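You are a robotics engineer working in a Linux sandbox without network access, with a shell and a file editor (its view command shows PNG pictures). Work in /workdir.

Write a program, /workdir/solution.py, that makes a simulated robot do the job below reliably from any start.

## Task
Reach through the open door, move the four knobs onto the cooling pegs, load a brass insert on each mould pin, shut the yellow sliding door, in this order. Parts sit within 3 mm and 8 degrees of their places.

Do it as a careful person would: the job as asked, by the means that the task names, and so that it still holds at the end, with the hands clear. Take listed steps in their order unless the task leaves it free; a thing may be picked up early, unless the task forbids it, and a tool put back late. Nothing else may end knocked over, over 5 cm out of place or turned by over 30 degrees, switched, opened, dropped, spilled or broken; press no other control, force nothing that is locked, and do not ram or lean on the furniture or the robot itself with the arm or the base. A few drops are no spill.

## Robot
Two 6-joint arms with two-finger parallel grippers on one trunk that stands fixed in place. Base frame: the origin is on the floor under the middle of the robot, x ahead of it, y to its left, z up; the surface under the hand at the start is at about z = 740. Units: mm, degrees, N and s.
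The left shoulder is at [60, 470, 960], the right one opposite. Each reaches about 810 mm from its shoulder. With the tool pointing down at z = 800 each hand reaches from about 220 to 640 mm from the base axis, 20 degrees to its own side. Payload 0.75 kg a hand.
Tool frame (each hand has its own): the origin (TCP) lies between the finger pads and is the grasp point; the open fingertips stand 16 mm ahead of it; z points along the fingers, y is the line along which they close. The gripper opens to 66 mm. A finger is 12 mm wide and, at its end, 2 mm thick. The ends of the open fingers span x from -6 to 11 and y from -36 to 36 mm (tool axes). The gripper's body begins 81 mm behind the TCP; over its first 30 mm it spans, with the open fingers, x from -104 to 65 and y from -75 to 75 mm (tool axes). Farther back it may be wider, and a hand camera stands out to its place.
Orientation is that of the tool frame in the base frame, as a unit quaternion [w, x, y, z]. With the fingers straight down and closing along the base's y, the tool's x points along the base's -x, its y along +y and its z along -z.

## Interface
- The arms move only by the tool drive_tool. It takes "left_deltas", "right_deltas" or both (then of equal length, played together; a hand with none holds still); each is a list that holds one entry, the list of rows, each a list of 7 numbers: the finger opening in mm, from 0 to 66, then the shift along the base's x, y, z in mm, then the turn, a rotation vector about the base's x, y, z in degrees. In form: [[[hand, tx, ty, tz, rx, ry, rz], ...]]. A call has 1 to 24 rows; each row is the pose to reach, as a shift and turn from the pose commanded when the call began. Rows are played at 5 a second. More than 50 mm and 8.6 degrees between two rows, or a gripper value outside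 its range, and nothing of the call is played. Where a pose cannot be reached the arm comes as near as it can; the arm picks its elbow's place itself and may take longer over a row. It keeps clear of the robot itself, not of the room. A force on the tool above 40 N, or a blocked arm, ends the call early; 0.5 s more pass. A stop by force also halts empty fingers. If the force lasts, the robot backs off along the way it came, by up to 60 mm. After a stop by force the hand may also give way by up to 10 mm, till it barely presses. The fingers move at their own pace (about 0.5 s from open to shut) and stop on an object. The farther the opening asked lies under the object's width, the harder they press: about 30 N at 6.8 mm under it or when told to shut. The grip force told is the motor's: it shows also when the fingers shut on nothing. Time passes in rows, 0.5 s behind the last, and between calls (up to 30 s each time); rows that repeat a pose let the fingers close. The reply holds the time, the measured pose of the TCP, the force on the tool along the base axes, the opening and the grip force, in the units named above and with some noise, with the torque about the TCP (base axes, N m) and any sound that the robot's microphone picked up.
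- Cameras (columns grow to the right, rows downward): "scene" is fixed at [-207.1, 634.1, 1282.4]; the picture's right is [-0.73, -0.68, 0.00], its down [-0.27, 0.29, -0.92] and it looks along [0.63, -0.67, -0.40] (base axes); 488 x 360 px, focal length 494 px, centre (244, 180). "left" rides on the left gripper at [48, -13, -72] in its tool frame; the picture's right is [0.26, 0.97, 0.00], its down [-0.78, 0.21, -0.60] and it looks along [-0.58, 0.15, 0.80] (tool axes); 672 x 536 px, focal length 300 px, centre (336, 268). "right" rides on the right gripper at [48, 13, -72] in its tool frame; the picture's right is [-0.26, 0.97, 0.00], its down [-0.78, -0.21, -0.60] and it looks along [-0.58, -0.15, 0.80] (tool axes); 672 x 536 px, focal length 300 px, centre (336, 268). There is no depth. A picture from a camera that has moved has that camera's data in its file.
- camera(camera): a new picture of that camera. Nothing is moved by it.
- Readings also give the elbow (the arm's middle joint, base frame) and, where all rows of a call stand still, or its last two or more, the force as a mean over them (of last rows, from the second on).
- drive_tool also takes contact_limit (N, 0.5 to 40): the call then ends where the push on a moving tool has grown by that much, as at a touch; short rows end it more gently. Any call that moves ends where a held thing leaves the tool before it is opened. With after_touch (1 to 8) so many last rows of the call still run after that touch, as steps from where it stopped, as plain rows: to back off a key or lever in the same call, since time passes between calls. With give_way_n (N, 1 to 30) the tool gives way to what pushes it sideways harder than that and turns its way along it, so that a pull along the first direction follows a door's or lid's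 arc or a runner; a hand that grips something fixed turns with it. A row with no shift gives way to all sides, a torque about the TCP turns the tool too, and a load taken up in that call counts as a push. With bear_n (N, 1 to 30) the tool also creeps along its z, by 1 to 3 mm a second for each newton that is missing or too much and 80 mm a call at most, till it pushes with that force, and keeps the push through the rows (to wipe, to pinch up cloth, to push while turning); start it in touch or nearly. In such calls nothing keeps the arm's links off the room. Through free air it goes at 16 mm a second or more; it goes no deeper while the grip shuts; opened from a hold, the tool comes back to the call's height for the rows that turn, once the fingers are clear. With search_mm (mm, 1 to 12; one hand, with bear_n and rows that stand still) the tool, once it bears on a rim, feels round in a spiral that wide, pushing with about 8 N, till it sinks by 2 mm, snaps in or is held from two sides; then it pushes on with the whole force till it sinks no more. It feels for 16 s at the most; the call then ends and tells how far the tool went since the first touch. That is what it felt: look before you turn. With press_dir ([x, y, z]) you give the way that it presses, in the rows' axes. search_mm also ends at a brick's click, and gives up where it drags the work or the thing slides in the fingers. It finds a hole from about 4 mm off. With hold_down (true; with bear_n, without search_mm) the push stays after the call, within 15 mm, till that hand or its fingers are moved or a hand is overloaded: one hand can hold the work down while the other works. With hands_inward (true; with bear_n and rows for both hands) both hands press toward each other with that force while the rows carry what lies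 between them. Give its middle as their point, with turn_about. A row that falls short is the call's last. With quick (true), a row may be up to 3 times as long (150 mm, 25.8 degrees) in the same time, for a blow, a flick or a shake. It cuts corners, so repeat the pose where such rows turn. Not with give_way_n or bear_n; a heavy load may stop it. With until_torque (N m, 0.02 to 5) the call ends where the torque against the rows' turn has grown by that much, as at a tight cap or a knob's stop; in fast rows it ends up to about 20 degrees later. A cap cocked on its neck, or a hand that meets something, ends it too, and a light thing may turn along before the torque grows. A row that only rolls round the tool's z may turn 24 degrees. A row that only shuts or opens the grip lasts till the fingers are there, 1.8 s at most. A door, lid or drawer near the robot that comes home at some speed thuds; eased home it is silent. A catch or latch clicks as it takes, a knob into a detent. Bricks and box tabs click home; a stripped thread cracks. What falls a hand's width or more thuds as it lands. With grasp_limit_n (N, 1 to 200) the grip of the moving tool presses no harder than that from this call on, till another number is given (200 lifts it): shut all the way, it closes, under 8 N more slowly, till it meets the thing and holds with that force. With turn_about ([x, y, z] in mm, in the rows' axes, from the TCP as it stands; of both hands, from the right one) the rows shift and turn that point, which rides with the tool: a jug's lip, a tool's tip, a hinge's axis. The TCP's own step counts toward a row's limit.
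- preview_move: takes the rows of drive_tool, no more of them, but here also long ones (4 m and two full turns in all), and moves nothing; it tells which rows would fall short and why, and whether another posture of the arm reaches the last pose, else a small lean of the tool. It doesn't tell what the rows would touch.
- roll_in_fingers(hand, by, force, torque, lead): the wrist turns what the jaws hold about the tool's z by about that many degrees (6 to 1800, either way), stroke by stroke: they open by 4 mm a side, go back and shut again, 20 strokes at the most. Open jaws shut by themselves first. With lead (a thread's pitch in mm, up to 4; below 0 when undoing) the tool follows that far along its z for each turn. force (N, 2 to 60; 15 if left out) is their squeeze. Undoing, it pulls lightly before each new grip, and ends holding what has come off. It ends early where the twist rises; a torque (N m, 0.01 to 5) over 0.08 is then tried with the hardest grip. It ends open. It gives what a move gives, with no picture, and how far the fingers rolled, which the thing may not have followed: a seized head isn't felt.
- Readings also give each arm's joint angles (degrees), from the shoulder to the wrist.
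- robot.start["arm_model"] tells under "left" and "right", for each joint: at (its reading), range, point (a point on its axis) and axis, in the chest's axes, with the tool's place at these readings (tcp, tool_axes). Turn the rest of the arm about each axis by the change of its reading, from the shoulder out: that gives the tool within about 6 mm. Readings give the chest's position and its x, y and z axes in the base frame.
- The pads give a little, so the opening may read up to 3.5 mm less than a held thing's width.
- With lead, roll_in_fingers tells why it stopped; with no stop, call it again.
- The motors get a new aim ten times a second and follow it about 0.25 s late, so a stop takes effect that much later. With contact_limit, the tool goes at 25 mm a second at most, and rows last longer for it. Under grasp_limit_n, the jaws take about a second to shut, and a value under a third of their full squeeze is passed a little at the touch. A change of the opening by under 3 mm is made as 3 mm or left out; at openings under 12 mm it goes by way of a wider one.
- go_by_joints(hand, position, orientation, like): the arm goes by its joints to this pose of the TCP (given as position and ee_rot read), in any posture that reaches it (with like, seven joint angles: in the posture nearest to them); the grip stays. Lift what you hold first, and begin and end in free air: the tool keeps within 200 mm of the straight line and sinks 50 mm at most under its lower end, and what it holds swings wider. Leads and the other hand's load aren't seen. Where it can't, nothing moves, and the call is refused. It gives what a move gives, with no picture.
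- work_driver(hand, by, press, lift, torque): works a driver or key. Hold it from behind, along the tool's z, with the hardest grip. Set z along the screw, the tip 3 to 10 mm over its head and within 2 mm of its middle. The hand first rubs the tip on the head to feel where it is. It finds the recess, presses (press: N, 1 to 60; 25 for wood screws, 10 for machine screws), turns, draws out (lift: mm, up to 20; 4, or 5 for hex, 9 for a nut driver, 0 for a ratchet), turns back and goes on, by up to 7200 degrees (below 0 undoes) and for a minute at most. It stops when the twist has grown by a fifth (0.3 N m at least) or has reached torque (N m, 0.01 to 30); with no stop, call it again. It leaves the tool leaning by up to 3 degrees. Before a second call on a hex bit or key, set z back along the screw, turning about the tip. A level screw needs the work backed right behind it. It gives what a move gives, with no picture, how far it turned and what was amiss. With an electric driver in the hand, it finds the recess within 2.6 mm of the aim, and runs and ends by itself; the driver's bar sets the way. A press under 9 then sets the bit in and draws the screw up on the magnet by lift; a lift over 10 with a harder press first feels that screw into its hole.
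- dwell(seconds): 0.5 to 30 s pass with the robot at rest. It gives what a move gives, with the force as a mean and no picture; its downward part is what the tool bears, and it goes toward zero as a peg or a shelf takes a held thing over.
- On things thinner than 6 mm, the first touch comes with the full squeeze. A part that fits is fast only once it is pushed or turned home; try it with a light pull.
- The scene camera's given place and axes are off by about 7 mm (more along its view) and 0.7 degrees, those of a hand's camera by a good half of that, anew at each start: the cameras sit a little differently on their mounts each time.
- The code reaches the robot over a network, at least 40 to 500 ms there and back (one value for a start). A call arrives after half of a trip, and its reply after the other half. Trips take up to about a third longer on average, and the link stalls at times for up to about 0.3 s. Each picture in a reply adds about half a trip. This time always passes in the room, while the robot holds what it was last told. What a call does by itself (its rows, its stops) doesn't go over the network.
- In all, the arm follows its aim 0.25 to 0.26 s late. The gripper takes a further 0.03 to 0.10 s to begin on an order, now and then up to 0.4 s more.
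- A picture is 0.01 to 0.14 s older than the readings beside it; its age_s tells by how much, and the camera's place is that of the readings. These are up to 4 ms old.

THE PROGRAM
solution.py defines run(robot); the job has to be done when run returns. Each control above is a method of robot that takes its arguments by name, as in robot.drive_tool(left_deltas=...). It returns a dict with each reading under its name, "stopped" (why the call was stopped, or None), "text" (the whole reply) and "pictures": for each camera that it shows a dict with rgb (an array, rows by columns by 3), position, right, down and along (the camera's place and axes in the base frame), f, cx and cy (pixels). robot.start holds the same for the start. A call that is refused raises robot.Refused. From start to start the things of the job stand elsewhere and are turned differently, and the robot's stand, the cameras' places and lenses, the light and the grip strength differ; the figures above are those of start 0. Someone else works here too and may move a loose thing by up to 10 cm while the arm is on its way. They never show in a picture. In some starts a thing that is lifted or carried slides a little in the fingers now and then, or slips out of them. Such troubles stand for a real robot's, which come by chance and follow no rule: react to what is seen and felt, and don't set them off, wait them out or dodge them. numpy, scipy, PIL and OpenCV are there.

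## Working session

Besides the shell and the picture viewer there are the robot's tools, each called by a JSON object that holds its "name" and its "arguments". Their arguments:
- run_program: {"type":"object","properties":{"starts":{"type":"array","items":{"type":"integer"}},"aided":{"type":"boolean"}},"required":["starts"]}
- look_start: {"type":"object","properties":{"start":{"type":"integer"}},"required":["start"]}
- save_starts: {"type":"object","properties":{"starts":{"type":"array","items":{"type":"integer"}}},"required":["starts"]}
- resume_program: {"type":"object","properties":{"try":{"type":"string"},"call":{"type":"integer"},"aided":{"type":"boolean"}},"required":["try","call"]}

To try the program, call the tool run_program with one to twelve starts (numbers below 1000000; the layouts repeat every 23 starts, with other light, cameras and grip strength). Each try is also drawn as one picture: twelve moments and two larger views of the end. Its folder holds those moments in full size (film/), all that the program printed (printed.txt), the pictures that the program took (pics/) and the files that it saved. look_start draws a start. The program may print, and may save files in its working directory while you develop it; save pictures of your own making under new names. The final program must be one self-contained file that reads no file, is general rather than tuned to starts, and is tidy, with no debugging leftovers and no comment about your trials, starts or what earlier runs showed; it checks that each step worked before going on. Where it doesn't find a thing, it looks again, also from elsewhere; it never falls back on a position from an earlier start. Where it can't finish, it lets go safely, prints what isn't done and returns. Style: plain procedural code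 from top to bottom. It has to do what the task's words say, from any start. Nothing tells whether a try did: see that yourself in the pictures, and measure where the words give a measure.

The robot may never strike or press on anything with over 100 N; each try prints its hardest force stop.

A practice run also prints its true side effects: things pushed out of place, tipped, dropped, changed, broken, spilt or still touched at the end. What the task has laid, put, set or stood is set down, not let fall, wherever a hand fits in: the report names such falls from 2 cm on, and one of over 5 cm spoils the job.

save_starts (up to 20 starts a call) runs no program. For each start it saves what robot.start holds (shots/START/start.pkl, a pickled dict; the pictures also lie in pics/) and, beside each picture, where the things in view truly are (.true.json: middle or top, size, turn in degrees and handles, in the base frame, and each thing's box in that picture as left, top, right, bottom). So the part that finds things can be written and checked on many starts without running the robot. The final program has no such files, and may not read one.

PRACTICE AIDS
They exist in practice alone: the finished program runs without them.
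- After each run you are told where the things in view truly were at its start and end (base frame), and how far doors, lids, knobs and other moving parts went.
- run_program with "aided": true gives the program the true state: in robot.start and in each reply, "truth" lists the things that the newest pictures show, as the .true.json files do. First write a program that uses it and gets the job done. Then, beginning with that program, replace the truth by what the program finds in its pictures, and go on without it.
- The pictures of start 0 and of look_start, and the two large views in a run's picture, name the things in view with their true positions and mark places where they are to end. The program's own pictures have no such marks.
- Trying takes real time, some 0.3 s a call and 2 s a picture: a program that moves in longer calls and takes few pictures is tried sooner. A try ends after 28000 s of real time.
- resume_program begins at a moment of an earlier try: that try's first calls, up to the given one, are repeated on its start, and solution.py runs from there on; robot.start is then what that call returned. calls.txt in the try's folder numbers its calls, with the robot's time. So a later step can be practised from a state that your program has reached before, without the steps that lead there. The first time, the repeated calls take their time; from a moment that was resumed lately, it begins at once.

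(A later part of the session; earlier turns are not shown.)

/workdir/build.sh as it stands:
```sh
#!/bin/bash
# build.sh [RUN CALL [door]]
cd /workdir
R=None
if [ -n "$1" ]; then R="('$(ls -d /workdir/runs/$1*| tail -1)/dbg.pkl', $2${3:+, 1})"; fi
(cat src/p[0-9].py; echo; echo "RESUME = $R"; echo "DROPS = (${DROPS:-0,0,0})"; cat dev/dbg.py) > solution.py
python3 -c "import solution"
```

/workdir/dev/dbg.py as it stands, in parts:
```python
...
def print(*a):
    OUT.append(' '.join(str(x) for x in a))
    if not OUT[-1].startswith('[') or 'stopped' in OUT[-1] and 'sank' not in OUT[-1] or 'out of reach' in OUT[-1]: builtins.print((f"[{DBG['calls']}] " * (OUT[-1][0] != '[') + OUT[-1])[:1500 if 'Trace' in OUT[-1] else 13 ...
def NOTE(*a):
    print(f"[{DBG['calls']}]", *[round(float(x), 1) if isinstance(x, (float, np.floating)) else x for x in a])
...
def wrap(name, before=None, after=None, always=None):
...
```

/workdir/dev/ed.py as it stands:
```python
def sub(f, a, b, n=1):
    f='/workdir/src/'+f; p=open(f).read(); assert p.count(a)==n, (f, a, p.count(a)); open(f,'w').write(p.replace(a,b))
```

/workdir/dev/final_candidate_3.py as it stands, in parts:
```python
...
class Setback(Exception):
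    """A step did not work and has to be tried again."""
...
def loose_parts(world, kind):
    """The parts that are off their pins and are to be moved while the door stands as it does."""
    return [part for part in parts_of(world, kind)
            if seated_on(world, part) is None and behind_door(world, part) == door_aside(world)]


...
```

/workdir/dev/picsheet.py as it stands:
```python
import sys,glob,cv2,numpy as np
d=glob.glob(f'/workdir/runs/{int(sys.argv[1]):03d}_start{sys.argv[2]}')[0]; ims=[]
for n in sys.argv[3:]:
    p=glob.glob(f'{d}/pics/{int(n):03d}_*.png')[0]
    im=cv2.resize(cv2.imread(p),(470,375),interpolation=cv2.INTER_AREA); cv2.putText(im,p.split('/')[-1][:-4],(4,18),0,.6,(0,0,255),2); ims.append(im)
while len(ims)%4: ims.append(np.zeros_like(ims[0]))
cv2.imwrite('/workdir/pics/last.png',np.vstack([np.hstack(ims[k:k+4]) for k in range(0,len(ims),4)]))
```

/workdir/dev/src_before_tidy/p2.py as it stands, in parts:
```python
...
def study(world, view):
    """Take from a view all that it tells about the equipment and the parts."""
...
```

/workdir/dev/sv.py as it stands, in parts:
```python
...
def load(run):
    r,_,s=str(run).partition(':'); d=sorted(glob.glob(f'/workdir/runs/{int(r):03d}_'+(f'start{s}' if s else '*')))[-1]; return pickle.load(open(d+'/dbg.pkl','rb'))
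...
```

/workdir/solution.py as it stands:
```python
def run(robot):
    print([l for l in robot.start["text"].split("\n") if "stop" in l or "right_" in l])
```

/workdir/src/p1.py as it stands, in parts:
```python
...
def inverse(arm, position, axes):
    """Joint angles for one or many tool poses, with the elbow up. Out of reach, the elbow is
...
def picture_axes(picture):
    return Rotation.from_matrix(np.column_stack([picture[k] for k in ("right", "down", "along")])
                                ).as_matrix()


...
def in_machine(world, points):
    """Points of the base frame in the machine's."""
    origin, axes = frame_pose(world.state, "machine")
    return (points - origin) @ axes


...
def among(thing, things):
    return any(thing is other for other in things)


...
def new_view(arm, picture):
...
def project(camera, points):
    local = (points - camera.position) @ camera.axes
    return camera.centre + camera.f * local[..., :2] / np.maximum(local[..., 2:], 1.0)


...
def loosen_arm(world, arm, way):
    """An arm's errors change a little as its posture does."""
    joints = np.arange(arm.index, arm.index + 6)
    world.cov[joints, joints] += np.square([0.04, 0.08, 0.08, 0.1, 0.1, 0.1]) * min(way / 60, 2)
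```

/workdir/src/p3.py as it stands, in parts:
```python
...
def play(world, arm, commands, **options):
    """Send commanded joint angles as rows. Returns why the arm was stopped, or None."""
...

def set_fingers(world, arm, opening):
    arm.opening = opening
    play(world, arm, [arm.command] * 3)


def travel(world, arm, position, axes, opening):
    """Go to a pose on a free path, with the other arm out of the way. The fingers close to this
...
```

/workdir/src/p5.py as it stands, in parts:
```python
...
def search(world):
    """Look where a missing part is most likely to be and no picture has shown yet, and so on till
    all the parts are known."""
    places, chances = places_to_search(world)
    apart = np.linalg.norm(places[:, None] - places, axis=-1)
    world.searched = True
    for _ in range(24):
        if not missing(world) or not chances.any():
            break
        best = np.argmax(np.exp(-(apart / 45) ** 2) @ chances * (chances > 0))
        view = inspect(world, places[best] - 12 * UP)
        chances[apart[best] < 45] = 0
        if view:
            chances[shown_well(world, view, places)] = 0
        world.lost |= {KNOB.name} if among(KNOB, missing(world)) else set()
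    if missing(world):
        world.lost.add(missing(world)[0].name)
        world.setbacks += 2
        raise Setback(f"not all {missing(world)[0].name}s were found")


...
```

```bash
cd /workdir && cp dev/final_candidate_3.py solution.py && python3 - <<'E'
import json,glob,numpy as np
L=[l.split() for l in open('runs/043_start329/calls.txt')]
cams=[(int(l[0]),float(l[1])) for l in L if l[3]=='camera']
f=[p for p in sorted(glob.glob('runs/043_start329/pics/*.json'),key=lambda p:int(p.split('/')[-1].split('_')[0])) if not p.split('/')[-1].startswith('000')]
print(len(cams),len(f))
out=[]
for (c,t),p in zip(cams,f):
    j=json.load(open(p)); e=np.array(j['position'])-[475,-60,0]
    out.append(f"{c}/{p.split('/')[-1][:5]} {e[0]:.0f},{e[1]:.0f},{e[2]:.0f}")
print('; '.join(out))
E
```

```text
193 193
5/006_l -254,118,1143; 6/007_r -251,-49,1130; 10/013_l -259,236,927; 12/015_l -267,287,938; 15/019_l -282,389,938; 19/025_r -97,-27,1015; 21/027_r -269,-52,945; 23/030_r -53,57,912; 26/034_r -276,59,944; 28/036_r -22,-81,1012; 30/039_r -269,-171,960; 33/043_l -316,459,939; 37/049_r -54,-54,960; 40/053_r -171,8,941; 42/055_r -137,66,972; 45/059_r -279,-270,965; 48/063_r 70,-46,990; 51/067_r -57,-43,1004; 53/069_r -127,-83,1026; 56/074_r -288,-381,942; 60/079_r -35,-84,1018; 63/083_r -167,-138,932; 68/089_r -85,-77,961; 74/096_r -84,-78,925; 78/100_r -84,-78,961; 81/104_r -222,-131,891; 83/106_r -224,-133,867; 96/120_r -220,-127,844; 99/124_r -222,-131,878; 103/128_r -21,-82,943; 108/134_r -20,-83,910; 114/141_r -18,-81,946; 119/146_r -210,-156,873; 121/148_r -208,-159,851; 131/159_r -205,-154,824; 134/163_r -206,-156,858; 139/168_r -45,-48,948; 143/173_r -46,-48,917; 149/179_r -45,-47,950; 152/183_r -243,-115,884; 154/185_r -244,-117,857; 164/196_r -241,-112,833; 167/199_r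 -243,-116,867; 171/204_r -22,0,932; 176/209_r -23,-0,902; 183/216_r -24,1,937; 188/222_r -244,-241,864; 190/224_r -246,-240,844; 199/234_r -242,-236,819; 202/237_r -242,-236,856; 206/241_r -246,-223,951; 208/244_r -252,-309,969; 211/247_r -181,-109,935; 213/249_r -224,-182,955; 215/251_r -271,-170,952; 217/253_r -70,-53,1012; 220/257_r -286,-243,962; 223/260_r -228,39,917; 227/264_r -291,-342,953; 232/270_l -78,76,947; 239/278_r 61,-49,982; 245/285_l -239,287,948; 248/288_l -256,390,936; 251/291_r -208,-382,986; 256/297_l -110,82,970; 261/302_r -232,-315,950; 264/305_l -290,457,936; 268/310_r 6,-67,997; 273/315_r -318,-389,944; 280/323_r -212,73,902; 287/330_l -111,80,971; 289/333_l -250,149,955; 291/335_l -270,260,941; 294/338_l -224,347,923; 299/343_r -180,-112,936; 302/346_r -4,-44,947; 307/352_l -287,319,934; 311/356_r -230,-163,950; 314/359_r -15,-69,942; 317/363_r -292,-222,958; 320/366_r -83,5,1010; 323/369_r 62,-41,990; 326/372_r -30,53,982; 330/377_r -221,-382,960; 333/380_r -254,-125,949; 336/383_r -283,-359,940; 339/386_r -301,-350,939; 341/388_r -223,-270,950; 346/394_r -214,-27,860; 353/401_r -213,-23,824; 358/406_r -214,-22,863; 361/409_r -88,-83,964; 363/411_r -87,-83,952; 376/425_r -83,-80,924; 379/428_r -84,-81,958; 383/432_r -191,94,925; 389/438_l -256,197,933; 392/441_l -77,75,966; 395/445_l -283,243,943; 400/450_r -5,-48,944; 403/453_r -150,-109,941; 407/457_l -252,469,924; 410/461_r -242,-142,947; 412/463_r -96,-114,1016; 417/468_l -313,448,938; 420/471_r -270,-232,949; 422/473_r -254,-360,954; 425/476_r -12,6,961; 428/479_r 71,-46,1015; 432/484_r -215,55,850; 438/490_r -213,56,814; 443/495_r -213,58,848; 446/498_r -23,-84,950; 448/500_r -20,-85,938; 461/514_r -17,-83,911; 464/517_r -17,-83,943; 468/521_r -135,99,877; 471/524_r -137,44,958; 474/527_r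 -153,43,923; 476/529_r -167,-7,929; 478/531_r -43,18,920; 480/533_r -78,-80,1027; 482/535_r -164,-64,942; 488/542_l -79,78,967; 492/546_l -234,380,922; 495/549_r -212,-143,946; 499/553_l -281,243,936; 502/556_l -288,379,936; 507/562_r 63,12,984; 510/565_r -77,-84,994; 513/568_r -284,-216,957; 516/571_l -316,280,934; 519/574_r -271,-350,951; 522/577_r -171,-135,928; 525/580_r -291,-381,942; 527/583_r -255,-319,936; 531/587_r -184,45,900; 534/590_r -62,13,945; 536/592_r -228,11,933; 540/596_l -220,381,922; 544/600_r -80,-79,1016; 546/602_r -194,-100,930; 548/604_r -195,-122,940; 552/609_l -226,448,937; 556/613_r -323,-117,935; 558/615_r -82,-32,938; 562/619_l -279,418,937; 567/624_r 64,-49,984; 571/628_r -215,-328,970; 573/630_r -226,-327,958; 578/636_r 8,56,911; 581/639_r -300,-290,956; 583/641_r -202,-214,947; 585/643_r -261,-223,952; 587/645_r -322,-340,941; 593/651_l -165,148,825; 598/656_l -164,144,792; 604/662_l -164,146,825; 607/666_l -124,64,923; 609/668_l -125,64,910; 622/681_l -124,63,882; 625/684_l -126,63,909; 632/691_r -255,167,923; 649/709_r -260,-191,959; 653/713_r -223,-250,1010; 658/718_l -64,348,931; 661/721_l -21,331,826; 666/726_l -17,331,792; 670/730_l -17,330,829; 675/735_l -248,30,828; 677/737_l -246,28,803; 684/744_l -245,28,790; 687/748_l -246,29,826; 690/751_l -247,-79,928; 707/768_l -255,284,956; 712/773_l -138,190,966; 718/779_r -253,-2,831; 723/784_r -253,3,801; 727/789_r -253,3,838; 730/792_r -9,-23,936; 732/794_r -8,-26,918; 742/804_r -5,-23,898; 745/807_r -6,-23,928; 748/810_r -80,-56,1028; 750/812_r -84,-96,1045; 753/815_r -250,-224,955; 755/817_r -255,-308,966; 759/821_r -256,164,922; 777/840_r -262,-199,957; 781/844_r -247,-175,927; 784/847_r -250,-135,1004; 798/861_r -251,-153,1006; 802/865_r -248,-193,926
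```

View /workdir/runs/043_start329/film.png

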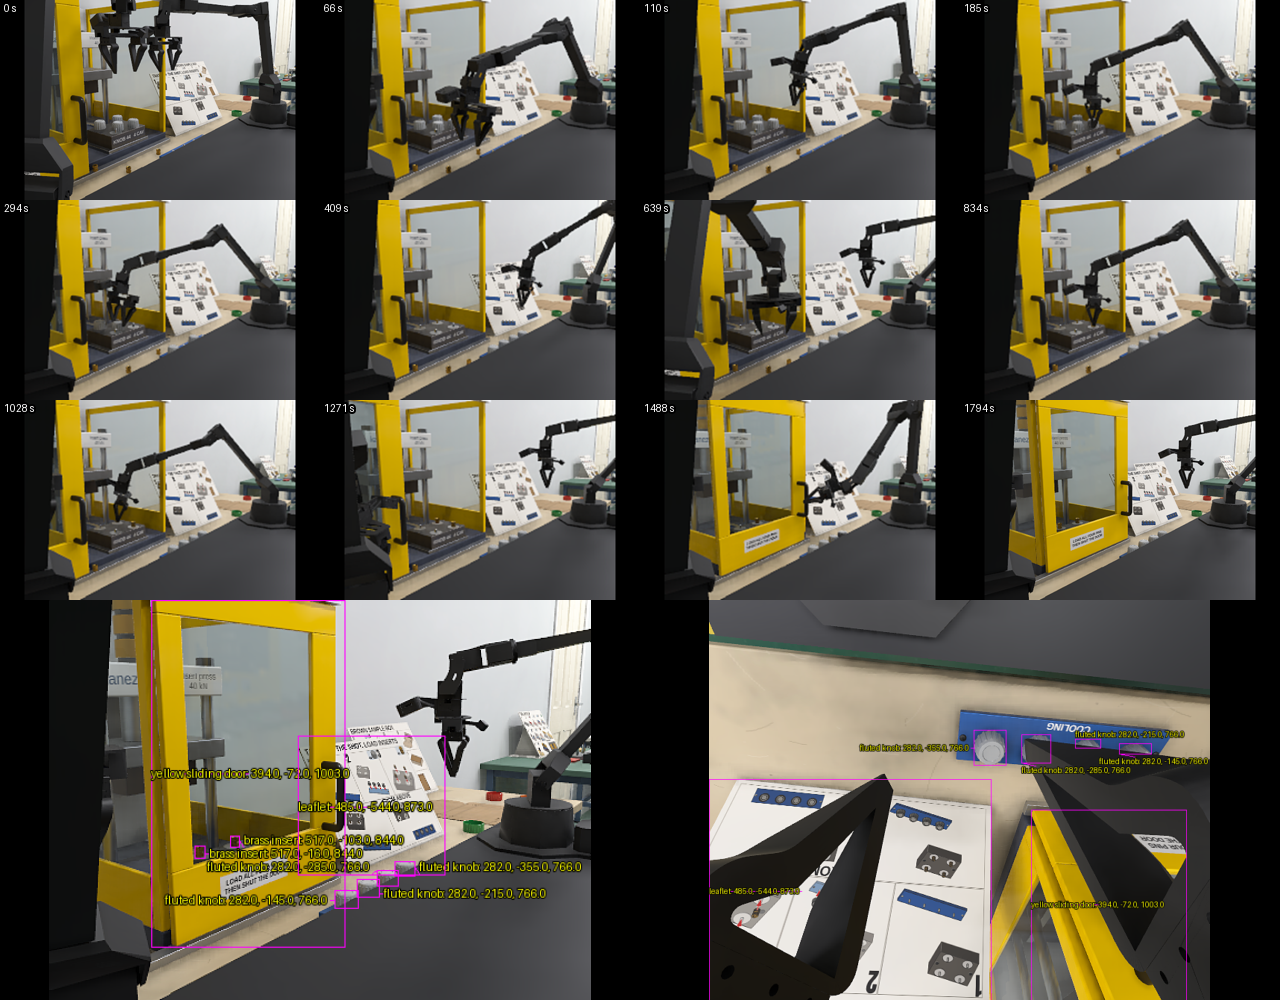

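```bash
cd /workdir && cat >> dev/dbg.py <<'E'
wrap('forget', before=lambda w, p: NOTE('forget', p.kind.name, in_machine(w, p.centre), p.axis, 'score', p.score, 'shown', p.shown, 'setbacks', w.setbacks, sys._getframe(2).f_code.co_name))
E
./build.sh
```

```text
(no output)
```

{"name": "run_program", "arguments": {"starts": [329], "aided": true}}

```text
start 329: the program ran to its end; ended at 955 s after 487 calls; force stops 0; side effects: none; picture: runs/051_start329/film.png
truly, at the start (base frame, mm): fluted knob middle [451.0, -43.0, 849.0], turned -88.0 degrees; brass insert middle [324.0, 37.0, 749.0], turned 90.0 degrees; fluted knob middle [433.0, -104.0, 849.0], turned -90.0 degrees; fluted knob middle [517.0, -17.0, 849.0], turned -90.0 degrees; brass insert middle [392.0, 111.0, 763.0], turned -8.0 degrees; fluted knob middle [517.0, -104.0, 849.0], turned -90.0 degrees; brass insert middle [340.0, -134.0, 749.0], turned 50.0 degrees; yellow sliding door middle [394.0, 323.0, 1003.0], slid to 395.0 (shut 0.0, open 395.0)
truly, at the end (base frame, mm): fluted knob middle [282.0, -285.0, 766.0], turned 131.0 degrees; brass insert middle [517.0, -103.0, 844.0], turned 106.0 degrees; fluted knob middle [282.0, -145.0, 766.0], turned -111.0 degrees; brass insert middle [517.0, -17.0, 844.0], turned -103.0 degrees; fluted knob middle [282.0, -355.0, 766.0], turned -150.0 degrees; fluted knob middle [282.0, -215.0, 766.0], turned 60.0 degrees; yellow sliding door middle [394.0, -72.0, 1003.0], slid to -0.0 (shut 0.0, open 395.0); leaflet middle [485.0, -544.0, 873.0], turned -92.0 degrees
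truly, parts that move: yellow sliding door slides from 0 (shut) to 395 (open) mm: 395 at the start, 0 to 395 on the way, -0 at the end
[61] Setback: not all inserts were found.
[180] Setback: the knob has turned in the fingers.
[183] Setback: the knob has turned in the fingers.
[487] Done.
[487] real 343 cpu 86
```

```bash
cd /workdir && cat > dev/t90.py <<'E'
# replay saved search pictures of an unaided run through the vision code
import sys,glob,json,pickle,cv2,numpy as np
src=''.join(open(f).read() for f in sorted(glob.glob('/workdir/src/p[0-9].py')))
exec(src)
np.set_printoptions(precision=1,suppress=True)
D=pickle.load(open('/workdir/runs/051_start329/dbg.pkl','rb'))
key=min(k for k,s in D['snaps'].items() if s[3]=='insert'); snap=D['snaps'][key]
kinds=dict(knob=KNOB,insert=INSERT)
parts=[SimpleNamespace(**dict(p,kind=kinds[p['kind']],view=None)) for p in snap[0]]
arms=[SimpleNamespace(**dict(a,held=None)) for a in snap[1]]
w=SimpleNamespace(robot=None,parts=parts,arms=arms,turn_of=INSERT,**snap[2])
print([(p.kind.name,in_machine(w,p.centre)) for p in w.parts], w.lost)
_f=forget
def forget(world,p): print('   forget',p.kind.name,in_machine(world,p.centre),p.axis); _f(world,p)
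for p in sorted(glob.glob('/workdir/runs/043_start329/pics/*.png'),key=lambda p:int(p.split('/')[-1].split('_')[0])):
    n=int(p.split('/')[-1].split('_')[0])
    if not int(sys.argv[1])<=n<=int(sys.argv[2]): continue
    j=json.load(open(p[:-4]+'.json')); j['rgb']=cv2.imread(p)[...,::-1]
    arm=w.arms['right' in p]; axes=picture_axes(j)@arm.mount[1].T
    arm.q=inverse(arm,np.array(j['position'])-axes@arm.mount[0],axes); arm.gap=66.0; loosen_arm(w,arm,120)
    v=new_view(arm,j); before=list(w.parts)
    try: study(w,v)
    except Setback as e: print(n,e); continue
    for q in w.parts:
        if not among(q,before): print(n,'new',q.kind.name,in_machine(w,q.centre),q.axis,'score %.2f shown %.2f dist %.0f'%(q.score,q.shown,q.distance),project(v.camera,q.centre))
        elif q.doubt: print(n,'doubt',q.kind.name,in_machine(w,q.centre),project(v.camera,q.centre))
E
python3 dev/t90.py 241 388
```

```text
[('knob', array([-193. , -295.8,  766. ])), ('insert', array([-135.6,  -73.9,  749. ])), ('insert', array([-151.7,   97.2,  749. ])), ('insert', array([-82.9, 170.7, 763. ])), ('knob', array([-193.7,  -84.4,  766. ])), ('knob', array([-193.3, -154.8,  766. ])), ('knob', array([-192.9, -224.8,  766. ]))] {'insert'}
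241 doubt insert [-135.6  -73.9  749. ] [417.5 226.8]
   forget insert [-135.6  -73.9  749. ] [-0. -0.  1.]
247 doubt insert [-82.9 170.7 763. ] [440.8 321.1]
247 new insert [-166.5   15.6  749. ] [-0. -0.  1.] score 1.38 shown 0.82 dist 227 [427.9 168.6]
249 doubt insert [-82.9 170.7 763. ] [548.  308.2]
```

```bash
cd /workdir/dev && python3 - <<'E'
from ed import sub
sub('p3.py','''def set_fingers(world, arm, opening):
    arm.opening = opening
    play(world, arm, [arm.command] * 3)
''','''def set_fingers(world, arm, opening):
    """Open or shut the fingers. A stop by force halts them, so then they are told once more."""
    arm.opening = opening
    if play(world, arm, [arm.command] * 3):
        play(world, arm, [arm.command] * 3)
''')
sub('p5.py','''        world.setbacks += 2
        raise Setback(f"not all''','''        world.setbacks += 0 if loose_parts(world, world.turn_of) else 2
        raise Setback(f"not all''')
E
cd /workdir && cat src/p[0-9].py > solution.py && python3 -c "import solution" && diff dev/final_candidate_3.py solution.py; awk 'length > 120' solution.py | wc -l; grep -c -E "truth|open\(|pickle" solution.py; cp solution.py dev/final_candidate_4.py
```

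```text
1387a1388
>     """Open or shut the fingers. A stop by force halts them, so then they are told once more."""
1389c1390,1391
<     play(world, arm, [arm.command] * 3)
---
>     if play(world, arm, [arm.command] * 3):
>         play(world, arm, [arm.command] * 3)
1752c1754
<         world.setbacks += 2
---
>         world.setbacks += 0 if loose_parts(world, world.turn_of) else 2
0
0
```

{"name": "run_program", "arguments": {"starts": [400,401,402,403,404,405,406,407,408,409,410,411], "aided": false}}

```text
start 400: the program ran to its end; ended at 724 s after 396 calls; force stops 0; side effects: none; picture: runs/052_start400/film.png
truly, at the start (base frame, mm): fluted knob middle [455.0, 20.0, 849.0], turned -94.0 degrees; brass insert middle [338.0, -73.0, 749.0], turned 47.0 degrees; fluted knob middle [433.0, -54.0, 849.0], turned -90.0 degrees; brass insert middle [261.0, 317.0, 749.0], turned -81.0 degrees; fluted knob middle [517.0, 33.0, 849.0], turned -90.0 degrees; brass insert middle [375.0, -23.0, 749.0], turned -56.0 degrees; fluted knob middle [517.0, -54.0, 849.0], turned -90.0 degrees; brass insert middle [394.0, -120.0, 763.0], turned -116.0 degrees; yellow sliding door middle [394.0, 373.0, 1003.0], slid to 395.0 (shut 0.0, open 395.0)
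truly, at the end (base frame, mm): fluted knob middle [282.0, -95.0, 766.0], turned -139.0 degrees; brass insert middle [517.0, 34.0, 844.0], turned 91.0 degrees; fluted knob middle [282.0, -235.0, 766.0], turned 176.0 degrees; fluted knob middle [282.0, -165.0, 766.0], turned -121.0 degrees; brass insert middle [517.0, -54.0, 844.0], turned -57.0 degrees; fluted knob middle [282.0, -305.0, 766.0], turned -149.0 degrees; yellow sliding door middle [394.0, -22.0, 1003.0], slid to -0.0 (shut 0.0, open 395.0); leaflet middle [559.0, -486.0, 873.0], turned -77.0 degrees
truly, parts that move: yellow sliding door slides from 0 (shut) to 395 (open) mm: 395 at the start, -0 to 395 on the way, -0 at the end
Setback: the knob has turned in the fingers.
Done.

start 401: the program ran to its end; ended at 953 s after 543 calls; force stops 0; side effects: none; picture: runs/052_start401/film.png
truly, at the start (base frame, mm): fluted knob middle [433.0, -17.0, 849.0], turned -90.0 degrees; fluted knob middle [433.0, -104.0, 849.0], turned -90.0 degrees; fluted knob middle [517.0, -17.0, 849.0], turned -90.0 degrees; brass insert middle [341.0, -119.0, 749.0], turned -131.0 degrees; fluted knob middle [495.0, -78.0, 849.0], turned -97.0 degrees; brass insert middle [281.0, -63.0, 749.0], turned -117.0 degrees; yellow sliding door middle [394.0, 323.0, 1003.0], slid to 395.0 (shut 0.0, open 395.0)
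truly, at the end (base frame, mm): fluted knob middle [282.0, -285.0, 766.0], turned 169.0 degrees; brass insert middle [517.0, -17.0, 844.0], turned 58.0 degrees; fluted knob middle [282.0, -145.0, 766.0], turned -71.0 degrees; brass insert middle [517.0, -104.0, 844.0], turned -138.0 degrees; fluted knob middle [282.0, -355.0, 766.0], turned -160.0 degrees; brass insert middle [433.0, -104.0, 844.0], turned -120.0 degrees; fluted knob middle [282.0, -215.0, 766.0], turned 152.0 degrees; brass insert middle [433.0, -17.0, 844.0], turned -86.0 degrees; yellow sliding door middle [394.0, -71.0, 1003.0], slid to 0.3 (shut 0.0, open 395.0); leaflet middle [541.0, -524.0, 873.0], turned -76.0 degrees
truly, parts that move: yellow sliding door slides from 0 (shut) to 395 (open) mm: 395 at the start, 0.3 to 395 on the way, 0.3 at the end
Setback: not all inserts were found.
Done.

start 402: the program ran to its end; ended at 631 s after 347 calls; force stops 0; side effects: none; picture: runs/052_start402/film.png
truly, at the start (base frame, mm): fluted knob middle [433.0, 134.0, 849.0], turned -90.0 degrees; brass insert middle [340.0, 396.0, 749.0], turned 155.0 degrees; fluted knob middle [449.0, 67.0, 849.0], turned -83.0 degrees; brass insert middle [324.0, 37.0, 749.0], turned -91.0 degrees; fluted knob middle [517.0, 134.0, 849.0], turned -90.0 degrees; brass insert middle [366.0, 243.0, 749.0], turned 150.0 degrees; fluted knob middle [517.0, 47.0, 849.0], turned -90.0 degrees; brass insert middle [261.0, 417.0, 749.0], turned -17.0 degrees; yellow sliding door middle [394.0, 473.0, 1003.0], slid to 395.0 (shut 0.0, open 395.0); leaflet middle [540.0, -381.0, 873.0], turned -83.0 degrees
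truly, at the end (base frame, mm): fluted knob middle [282.0, 5.0, 766.0], turned -110.0 degrees; brass insert middle [433.0, 47.0, 844.0], turned 143.0 degrees; fluted knob middle [282.0, -205.0, 766.0], turned -180.0 degrees; brass insert middle [433.0, 134.0, 844.0], turned -142.0 degrees; fluted knob middle [282.0, -65.0, 766.0], turned -120.0 degrees; brass insert middle [517.0, 47.0, 844.0], turned 93.0 degrees; fluted knob middle [282.0, -135.0, 766.0], turned -129.0 degrees; brass insert middle [517.0, 134.0, 844.0], turned -177.0 degrees; yellow sliding door middle [394.0, 79.0, 1003.0], slid to 0.1 (shut 0.0, open 395.0); leaflet middle [540.0, -381.0, 873.0], turned -83.0 degrees; sample cap middle [335.0, -690.0, 753.0], turned -90.0 degrees
truly, parts that move: yellow sliding door slides from 0 (shut) to 395 (open) mm: 395 at the start, 0.1 to 395 on the way, 0.1 at the end
Done.

start 403: the program ran to its end; ended at 647 s after 348 calls; force stops 0; side effects: none; picture: runs/052_start403/film.png
truly, at the start (base frame, mm): fluted knob middle [433.0, 34.0, 849.0], turned -90.0 degrees; brass insert middle [350.0, 40.0, 749.0], turned -42.0 degrees; fluted knob middle [433.0, -53.0, 849.0], turned -90.0 degrees; brass insert middle [352.0, 160.0, 747.0], turned 90.0 degrees; fluted knob middle [493.0, 13.0, 849.0], turned -86.0 degrees; brass insert middle [287.0, -34.0, 749.0], turned -139.0 degrees; fluted knob middle [517.0, -53.0, 849.0], turned -90.0 degrees; brass insert middle [322.0, 100.0, 749.0], turned -77.0 degrees; yellow sliding door middle [394.0, 373.0, 1003.0], slid to 395.0 (shut 0.0, open 395.0)
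truly, at the end (base frame, mm): fluted knob middle [282.0, -95.0, 766.0], turned -107.0 degrees; brass insert middle [517.0, -53.0, 844.0], turned -41.0 degrees; fluted knob middle [282.0, -165.0, 766.0], turned -151.0 degrees; fluted knob middle [282.0, -305.0, 766.0], turned 168.0 degrees; fluted knob middle [282.0, -235.0, 766.0], turned -170.0 degrees; brass insert middle [517.0, 34.0, 844.0], turned -92.0 degrees; yellow sliding door middle [394.0, -22.0, 1003.0], slid to -0.0 (shut 0.0, open 395.0); leaflet middle [488.0, -478.0, 873.0], turned -88.0 degrees
truly, parts that move: yellow sliding door slides from 0 (shut) to 395 (open) mm: 395 at the start, -0 to 395 on the way, -0 at the end
Done.

start 404: the program ran to its end; ended at 705 s after 370 calls; force stops 0; side effects: none; picture: runs/052_start404/film.png
truly, at the start (base frame, mm): fluted knob middle [433.0, 33.0, 849.0], turned -90.0 degrees; brass insert middle [351.0, 301.0, 749.0], turned 162.0 degrees; fluted knob middle [459.0, -35.0, 849.0], turned -89.0 degrees; brass insert middle [277.0, 24.0, 749.0], turned -177.0 degrees; fluted knob middle [517.0, 33.0, 849.0], turned -90.0 degrees; brass insert middle [280.0, 304.0, 749.0], turned 149.0 degrees; fluted knob middle [517.0, -54.0, 849.0], turned -90.0 degrees; brass insert middle [321.0, 117.0, 749.0], turned 16.0 degrees; yellow sliding door middle [394.0, 373.0, 1003.0], slid to 395.0 (shut 0.0, open 395.0)
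truly, at the end (base frame, mm): fluted knob middle [282.0, -95.0, 766.0], turned -110.0 degrees; brass insert middle [517.0, -53.0, 844.0], turned 66.0 degrees; fluted knob middle [282.0, -165.0, 766.0], turned -139.0 degrees; fluted knob middle [282.0, -305.0, 766.0], turned -171.0 degrees; yellow sliding door middle [394.0, -22.0, 1003.0], slid to -0.0 (shut 0.0, open 395.0); leaflet middle [396.0, -501.0, 873.0], turned -103.0 degrees
truly, parts that move: yellow sliding door slides from 0 (shut) to 395 (open) mm: 395 at the start, -0 to 395 on the way, -0 at the end
Setback: the knob lies otherwise than it seemed.
Setback: the insert does not show where it was.
Done.

start 405: the program ran to its end; ended at 695 s after 374 calls; force stops 0; side effects: none; picture: runs/052_start405/film.png
truly, at the start (base frame, mm): fluted knob middle [433.0, 83.0, 849.0], turned -90.0 degrees; brass insert middle [361.0, 145.0, 749.0], turned -174.0 degrees; fluted knob middle [433.0, -4.0, 849.0], turned -90.0 degrees; brass insert middle [368.0, 347.0, 749.0], turned -179.0 degrees; fluted knob middle [493.0, 74.0, 849.0], turned -96.0 degrees; brass insert middle [272.0, 79.0, 749.0], turned -38.0 degrees; fluted knob middle [517.0, -4.0, 849.0], turned -90.0 degrees; brass insert middle [331.0, 24.0, 749.0], turned 134.0 degrees; yellow sliding door middle [394.0, 423.0, 1003.0], slid to 395.0 (shut 0.0, open 395.0)
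truly, at the end (base frame, mm): fluted knob middle [282.0, -45.0, 766.0], turned -108.0 degrees; brass insert middle [433.0, 84.0, 844.0], turned 160.0 degrees; fluted knob middle [282.0, -185.0, 766.0], turned -162.0 degrees; brass insert middle [517.0, -4.0, 844.0], turned 144.0 degrees; fluted knob middle [282.0, -115.0, 766.0], turned -146.0 degrees; brass insert middle [433.0, -3.0, 844.0], turned -65.0 degrees; fluted knob middle [282.0, -255.0, 766.0], turned -158.0 degrees; brass insert middle [517.0, 84.0, 844.0], turned 170.0 degrees; yellow sliding door middle [394.0, 28.0, 1003.0], slid to -0.0 (shut 0.0, open 395.0); leaflet middle [510.0, -425.0, 873.0], turned -87.0 degrees; sample cap middle [335.0, -740.0, 753.0], turned -90.0 degrees
truly, parts that move: yellow sliding door slides from 0 (shut) to 395 (open) mm: 395 at the start, -0 to 395 on the way, -0 at the end
Done.

start 406: the program ran to its end; ended at 2234 s after 689 calls; force stops 0; side effects: none; picture: runs/052_start406/film.png
truly, at the start (base frame, mm): fluted knob middle [455.0, 9.0, 849.0], turned -86.0 degrees; brass insert middle [325.0, 82.0, 749.0], turned 23.0 degrees; fluted knob middle [433.0, -54.0, 849.0], turned -90.0 degrees; brass insert middle [396.0, 2.0, 763.0], turned 56.0 degrees; fluted knob middle [517.0, 33.0, 849.0], turned -90.0 degrees; brass insert middle [320.0, 296.0, 749.0], turned -127.0 degrees; fluted knob middle [517.0, -54.0, 849.0], turned -90.0 degrees; brass insert middle [349.0, -78.0, 749.0], turned 84.0 degrees; yellow sliding door middle [394.0, 373.0, 1003.0], slid to 395.0 (shut 0.0, open 395.0); leaflet middle [493.0, -462.0, 873.0], turned -82.0 degrees
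truly, at the end (base frame, mm): fluted knob middle [282.0, -95.0, 766.0], turned -106.0 degrees; brass insert middle [325.0, 82.0, 749.0], turned 23.0 degrees; fluted knob middle [282.0, -165.0, 766.0], turned -92.0 degrees; brass insert middle [397.0, -189.0, 763.0], turned 68.0 degrees; brass insert middle [320.0, 296.0, 749.0], turned -127.0 degrees; fluted knob middle [282.0, -235.0, 766.0], turned 99.0 degrees; brass insert middle [349.0, -78.0, 749.0], turned 84.0 degrees; yellow sliding door middle [394.0, 8.0, 1003.0], slid to 29.6 (shut 0.0, open 395.0); leaflet middle [493.0, -462.0, 873.0], turned -82.0 degrees
truly, parts that move: yellow sliding door slides from 0 (shut) to 395 (open) mm: 395 at the start, 28.1 to 395 on the way, 29.6 at the end
Setback: the knob slipped out of the fingers.
Setback: the knob slipped out of the fingers.
Setback: the knob does not show where it was.
Setback: no knob can be reached.
Setback: not all knobs were found.
Setback: no knob can be reached.
Setback: not all knobs were found.
Setback: no knob can be reached.
Setback: not all knobs were found.
Setback: not all knobs were found.
Giving up: not all knobs are on their pins.
Not done: the knobs are not all on the cooling pegs; the inserts are not all on the mould pins; the door is not shut.

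start 407: the program ran to its end; ended at 588 s after 353 calls; force stops 0; side effects: none; picture: runs/052_start407/film.png
truly, at the start (base frame, mm): fluted knob middle [456.0, -39.0, 849.0], turned -82.0 degrees; brass insert middle [264.0, -23.0, 749.0], turned -116.0 degrees; fluted knob middle [433.0, -104.0, 849.0], turned -90.0 degrees; brass insert middle [313.0, 257.0, 749.0], turned -23.0 degrees; fluted knob middle [517.0, -17.0, 849.0], turned -90.0 degrees; brass insert middle [367.0, 96.0, 749.0], turned 130.0 degrees; fluted knob middle [517.0, -104.0, 849.0], turned -90.0 degrees; brass insert middle [266.0, 260.0, 749.0], turned -12.0 degrees; yellow sliding door middle [394.0, 323.0, 1003.0], slid to 395.0 (shut 0.0, open 395.0)
truly, at the end (base frame, mm): fluted knob middle [282.0, -215.0, 766.0], turned -122.0 degrees; brass insert middle [517.0, -104.0, 844.0], turned -164.0 degrees; fluted knob middle [282.0, -145.0, 766.0], turned -70.0 degrees; fluted knob middle [282.0, -355.0, 766.0], turned -170.0 degrees; brass insert middle [433.0, -103.0, 844.0], turned 60.0 degrees; fluted knob middle [282.0, -285.0, 766.0], turned 180.0 degrees; yellow sliding door middle [394.0, -72.0, 1003.0], slid to -0.0 (shut 0.0, open 395.0); leaflet middle [617.0, -517.0, 873.0], turned -93.0 degrees
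truly, parts that move: yellow sliding door slides from 0 (shut) to 395 (open) mm: 395 at the start, -0 to 395 on the way, -0 at the end
Done.

start 408: the program ran to its end; ended at 2171 s after 945 calls; force stops 0; side effects: none; picture: runs/052_start408/film.png
truly, at the start (base frame, mm): fluted knob middle [458.0, 8.0, 849.0], turned -90.0 degrees; brass insert middle [398.0, 130.0, 763.0], turned -13.0 degrees; fluted knob middle [433.0, -54.0, 849.0], turned -90.0 degrees; fluted knob middle [517.0, 33.0, 849.0], turned -90.0 degrees; brass insert middle [301.0, -32.0, 747.0], turned -6.0 degrees; fluted knob middle [517.0, -54.0, 849.0], turned -90.0 degrees; brass insert middle [350.0, -60.0, 749.0], turned -87.0 degrees; yellow sliding door middle [394.0, 373.0, 1003.0], slid to 395.0 (shut 0.0, open 395.0); leaflet middle [526.0, -446.0, 873.0], turned -90.0 degrees
truly, at the end (base frame, mm): fluted knob middle [282.0, -95.0, 766.0], turned -110.0 degrees; brass insert middle [517.0, -54.0, 844.0], turned 1.0 degrees; fluted knob middle [282.0, -235.0, 766.0], turned 161.0 degrees; brass insert middle [517.0, 34.0, 844.0], turned 95.0 degrees; fluted knob middle [282.0, -305.0, 766.0], turned 75.0 degrees; fluted knob middle [282.0, -165.0, 766.0], turned 30.0 degrees; yellow sliding door middle [394.0, -22.0, 1003.0], slid to -0.0 (shut 0.0, open 395.0); leaflet middle [526.0, -446.0, 873.0], turned -90.0 degrees
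truly, parts that move: yellow sliding door slides from 0 (shut) to 395 (open) mm: 395 at the start, -0 to 395 on the way, -0 at the end
Setback: not all inserts were found.
Setback: the knob slipped out of the fingers.
Setback: not all inserts were found.
Setback: the knob does not show where it was.
Setback: not all inserts were found.
Setback: the knob slipped out of the fingers.
Setback: not all inserts were found.
Setback: the knob does not show where it was.
Setback: not all inserts were found.
Done.

start 409: the program ran to its end; ended at 952 s after 495 calls; force stops 0; side effects: none; picture: runs/052_start409/film.png
truly, at the start (base frame, mm): fluted knob middle [453.0, 13.0, 849.0], turned -94.0 degrees; brass insert middle [343.0, 298.0, 749.0], turned -112.0 degrees; fluted knob middle [433.0, -54.0, 849.0], turned -90.0 degrees; brass insert middle [355.0, 153.0, 749.0], turned 61.0 degrees; fluted knob middle [517.0, 33.0, 849.0], turned -90.0 degrees; brass insert middle [394.0, 92.0, 763.0], turned -86.0 degrees; fluted knob middle [517.0, -54.0, 849.0], turned -90.0 degrees; brass insert middle [316.0, 80.0, 749.0], turned -105.0 degrees; yellow sliding door middle [394.0, 373.0, 1003.0], slid to 395.0 (shut 0.0, open 395.0)
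truly, at the end (base frame, mm): fluted knob middle [282.0, -95.0, 766.0], turned -110.0 degrees; fluted knob middle [282.0, -235.0, 766.0], turned 179.0 degrees; brass insert middle [517.0, -54.0, 844.0], turned 43.0 degrees; fluted knob middle [282.0, -165.0, 766.0], turned -120.0 degrees; fluted knob middle [282.0, -305.0, 766.0], turned 107.0 degrees; yellow sliding door middle [394.0, -22.0, 1003.0], slid to -0.0 (shut 0.0, open 395.0); leaflet middle [499.0, -493.0, 873.0], turned -79.0 degrees
truly, parts that move: yellow sliding door slides from 0 (shut) to 395 (open) mm: 395 at the start, -0 to 395 on the way, -0 at the end
Setback: the knob slipped out of the fingers.
Setback: the knob lies otherwise than it seemed.
Done.

start 410: the program ran to its end; ended at 601 s after 354 calls; force stops 0; side effects: none; picture: runs/052_start410/film.png
truly, at the start (base frame, mm): fluted knob middle [439.0, 60.0, 849.0], turned -93.0 degrees; brass insert middle [311.0, 199.0, 749.0], turned -159.0 degrees; fluted knob middle [433.0, -3.0, 849.0], turned -90.0 degrees; brass insert middle [293.0, 290.0, 761.0], turned -151.0 degrees; fluted knob middle [517.0, 84.0, 849.0], turned -90.0 degrees; brass insert middle [336.0, -35.0, 749.0], turned -112.0 degrees; fluted knob middle [517.0, -3.0, 849.0], turned -90.0 degrees; brass insert middle [321.0, 18.0, 749.0], turned 92.0 degrees; yellow sliding door middle [394.0, 423.0, 1003.0], slid to 395.0 (shut 0.0, open 395.0); leaflet middle [395.0, -431.0, 873.0], turned -101.0 degrees
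truly, at the end (base frame, mm): fluted knob middle [282.0, -45.0, 766.0], turned -123.0 degrees; brass insert middle [517.0, 84.0, 844.0], turned 173.0 degrees; fluted knob middle [282.0, -185.0, 766.0], turned -161.0 degrees; brass insert middle [517.0, -3.0, 844.0], turned 104.0 degrees; fluted knob middle [282.0, -114.0, 766.0], turned -132.0 degrees; brass insert middle [433.0, -3.0, 844.0], turned -105.0 degrees; fluted knob middle [282.0, -255.0, 766.0], turned -159.0 degrees; brass insert middle [433.0, 84.0, 844.0], turned 131.0 degrees; yellow sliding door middle [394.0, 28.0, 1003.0], slid to -0.0 (shut 0.0, open 395.0); leaflet middle [395.0, -431.0, 873.0], turned -101.0 degrees; sample cap middle [335.0, -740.0, 753.0], turned -90.0 degrees
truly, parts that move: yellow sliding door slides from 0 (shut) to 395 (open) mm: 395 at the start, 0 to 395 on the way, -0 at the end
Done.

start 411: the program ran to its end; ended at 661 s after 393 calls; force stops 1, the hardest at 42 N; side effects: none; picture: runs/052_start411/film.png
truly, at the start (base frame, mm): fluted knob middle [509.0, -72.0, 849.0], turned -83.0 degrees; brass insert middle [410.0, 149.0, 749.0], turned 167.0 degrees; fluted knob middle [483.0, -153.0, 849.0], turned -90.0 degrees; brass insert middle [333.0, 20.0, 761.0], turned -138.0 degrees; fluted knob middle [567.0, -66.0, 849.0], turned -90.0 degrees; brass insert middle [292.0, 203.0, 749.0], turned 127.0 degrees; fluted knob middle [567.0, -153.0, 849.0], turned -90.0 degrees; brass insert middle [447.0, 25.0, 763.0], turned -62.0 degrees; yellow sliding door middle [444.0, 273.0, 1003.0], slid to 395.0 (shut 0.0, open 395.0)
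truly, at the end (base frame, mm): fluted knob middle [333.0, -265.0, 766.0], turned -152.0 degrees; brass insert middle [483.0, -66.0, 844.0], turned -162.0 degrees; fluted knob middle [332.0, -195.0, 766.0], turned -91.0 degrees; brass insert middle [567.0, -153.0, 844.0], turned -173.0 degrees; fluted knob middle [332.0, -405.0, 766.0], turned 179.0 degrees; brass insert middle [567.0, -66.0, 844.0], turned 67.0 degrees; fluted knob middle [332.0, -335.0, 766.0], turned 175.0 degrees; brass insert middle [483.0, -154.0, 844.0], turned 175.0 degrees; yellow sliding door middle [444.0, -122.0, 1003.0], slid to -0.0 (shut 0.0, open 395.0)
truly, parts that move: yellow sliding door slides from 0 (shut) to 395 (open) mm: 395 at the start, -0 to 395 on the way, -0 at the end
Setback: the right arm was stopped: stopped in row 5 (right hand): the force on the tool passed its limit at 42 N (the readings are from after the stop); the commanded pose is now the measured one.
Setback: the knob slipped out of the fingers.
Done.
```

View /workdir/runs/052_start406/film.png

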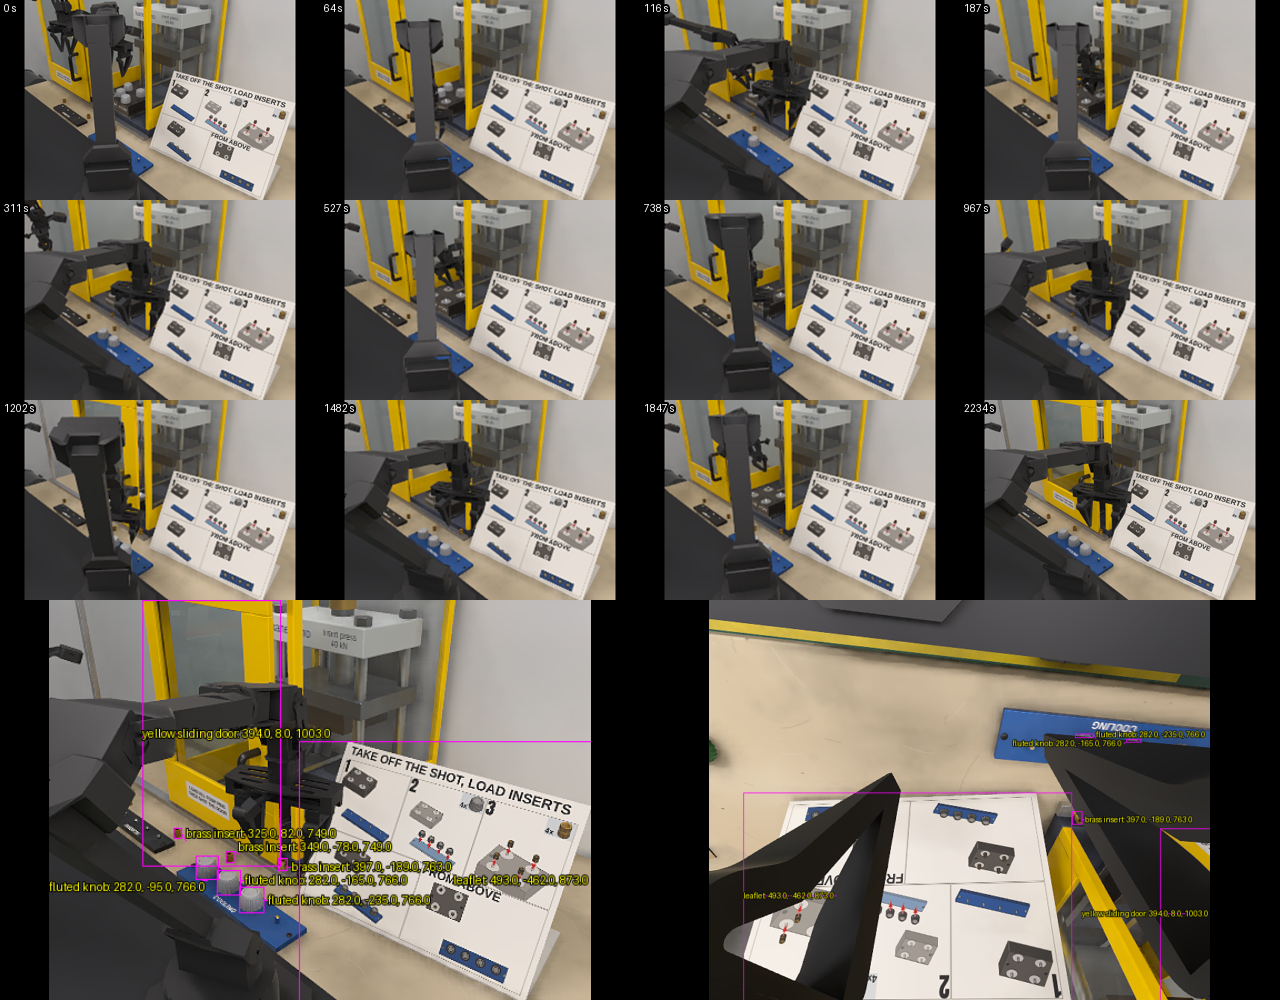

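```bash
cd /workdir && cat > dev/camlist.py <<'E'
# camlist.py RUN START X Y [from to]: call / picture, eye in the machine's frame
import json,glob,sys,numpy as np
d=f'/workdir/runs/{int(sys.argv[1]):03d}_start{sys.argv[2]}'
L=[l.split() for l in open(d+'/calls.txt')]
cams=[(int(l[0]),float(l[1])) for l in L if l[3]=='camera']
f=[p for p in sorted(glob.glob(d+'/pics/*.json'),key=lambda p:int(p.split('/')[-1].split('_')[0])) if not p.split('/')[-1].startswith('000')]
a,b=(int(x) for x in sys.argv[5:7]) if len(sys.argv)>5 else (0,9999)
out=[]
for (c,t),p in zip(cams,f):
    j=json.load(open(p)); e=np.array(j['position'])-[float(sys.argv[3]),float(sys.argv[4]),0]
    if a<=c<=b: out.append(f"{c}/{p.split('/')[-1][:5]} {e[0]:.0f},{e[1]:.0f},{e[2]:.0f}")
print('; '.join(out))
E
python3 dev/camlist.py 52 406 475 -10 0 330
```

```text
5/006_l -252,51,1137; 6/007_r -254,-95,1106; 10/013_r -92,-69,959; 14/018_r -87,-71,927; 18/023_r -88,-70,960; 21/027_r -241,-181,896; 23/029_r -238,-179,868; 34/043_r -236,-174,845; 37/047_r -236,-174,881; 43/056_l -73,78,932; 50/064_l -74,70,900; 55/070_l -75,70,934; 58/074_l -228,-12,860; 60/076_l -226,-14,840; 74/093_l -226,-16,817; 77/097_l -227,-12,844; 85/107_r -30,-82,939; 90/112_r -27,-80,908; 94/117_r -27,-78,943; 100/124_r -87,-48,965; 103/128_r -23,-9,937; 114/140_r -24,-8,900; 123/150_r -22,-8,938; 129/157_r -80,-73,1023; 131/160_r -173,-106,935; 133/162_r -199,-145,943; 140/171_l -66,68,938; 146/178_r -276,-164,950; 148/181_r -189,50,901; 151/184_r -83,-58,952; 154/188_r -257,-205,960; 156/190_r -289,-28,936; 162/197_l -78,100,980; 166/202_l -220,380,924; 170/206_l -176,138,936; 177/214_r 56,-75,985; 180/218_r -290,-263,954; 183/221_r -226,-343,928; 187/226_r 0,-172,915; 191/230_r -6,-162,1000; 196/236_r -84,-56,945; 199/239_r 58,-160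,930; 205/246_r 63,-173,890; 209/250_r 56,-161,922; 214/255_r -183,4,899; 216/257_r -181,2,868; 224/266_r -181,4,859; 227/269_r -182,3,888; 231/273_r -263,-22,865; 237/279_r -261,-24,822; 241/284_r -262,-23,859; 244/287_r -238,-172,880; 246/289_r -239,-172,859; 256/299_r -235,-167,832; 259/302_r -236,-165,865; 264/308_r -139,-390,1029; 269/313_r -220,-375,965; 271/315_r -226,-314,927; 273/318_r -234,-252,953; 277/322_r -61,-63,965; 280/325_r -290,-355,957; 282/328_r -260,-206,950; 285/331_r -74,-79,1021; 287/333_r -216,-44,943; 290/337_r -322,-401,945; 295/342_l -66,67,938; 301/349_r -216,-135,950; 307/355_l -217,213,948; 311/359_r -295,-243,952; 315/364_r 62,-49,990; 320/369_l -244,231,922; 323/372_l -279,275,937; 327/377_l -231,437,922
```

```bash
cd /workdir && python3 dev/picsheet.py 52 406 117 124 150 157 221 226 230 239 308 313 315 318
```

```text
(no output)
```

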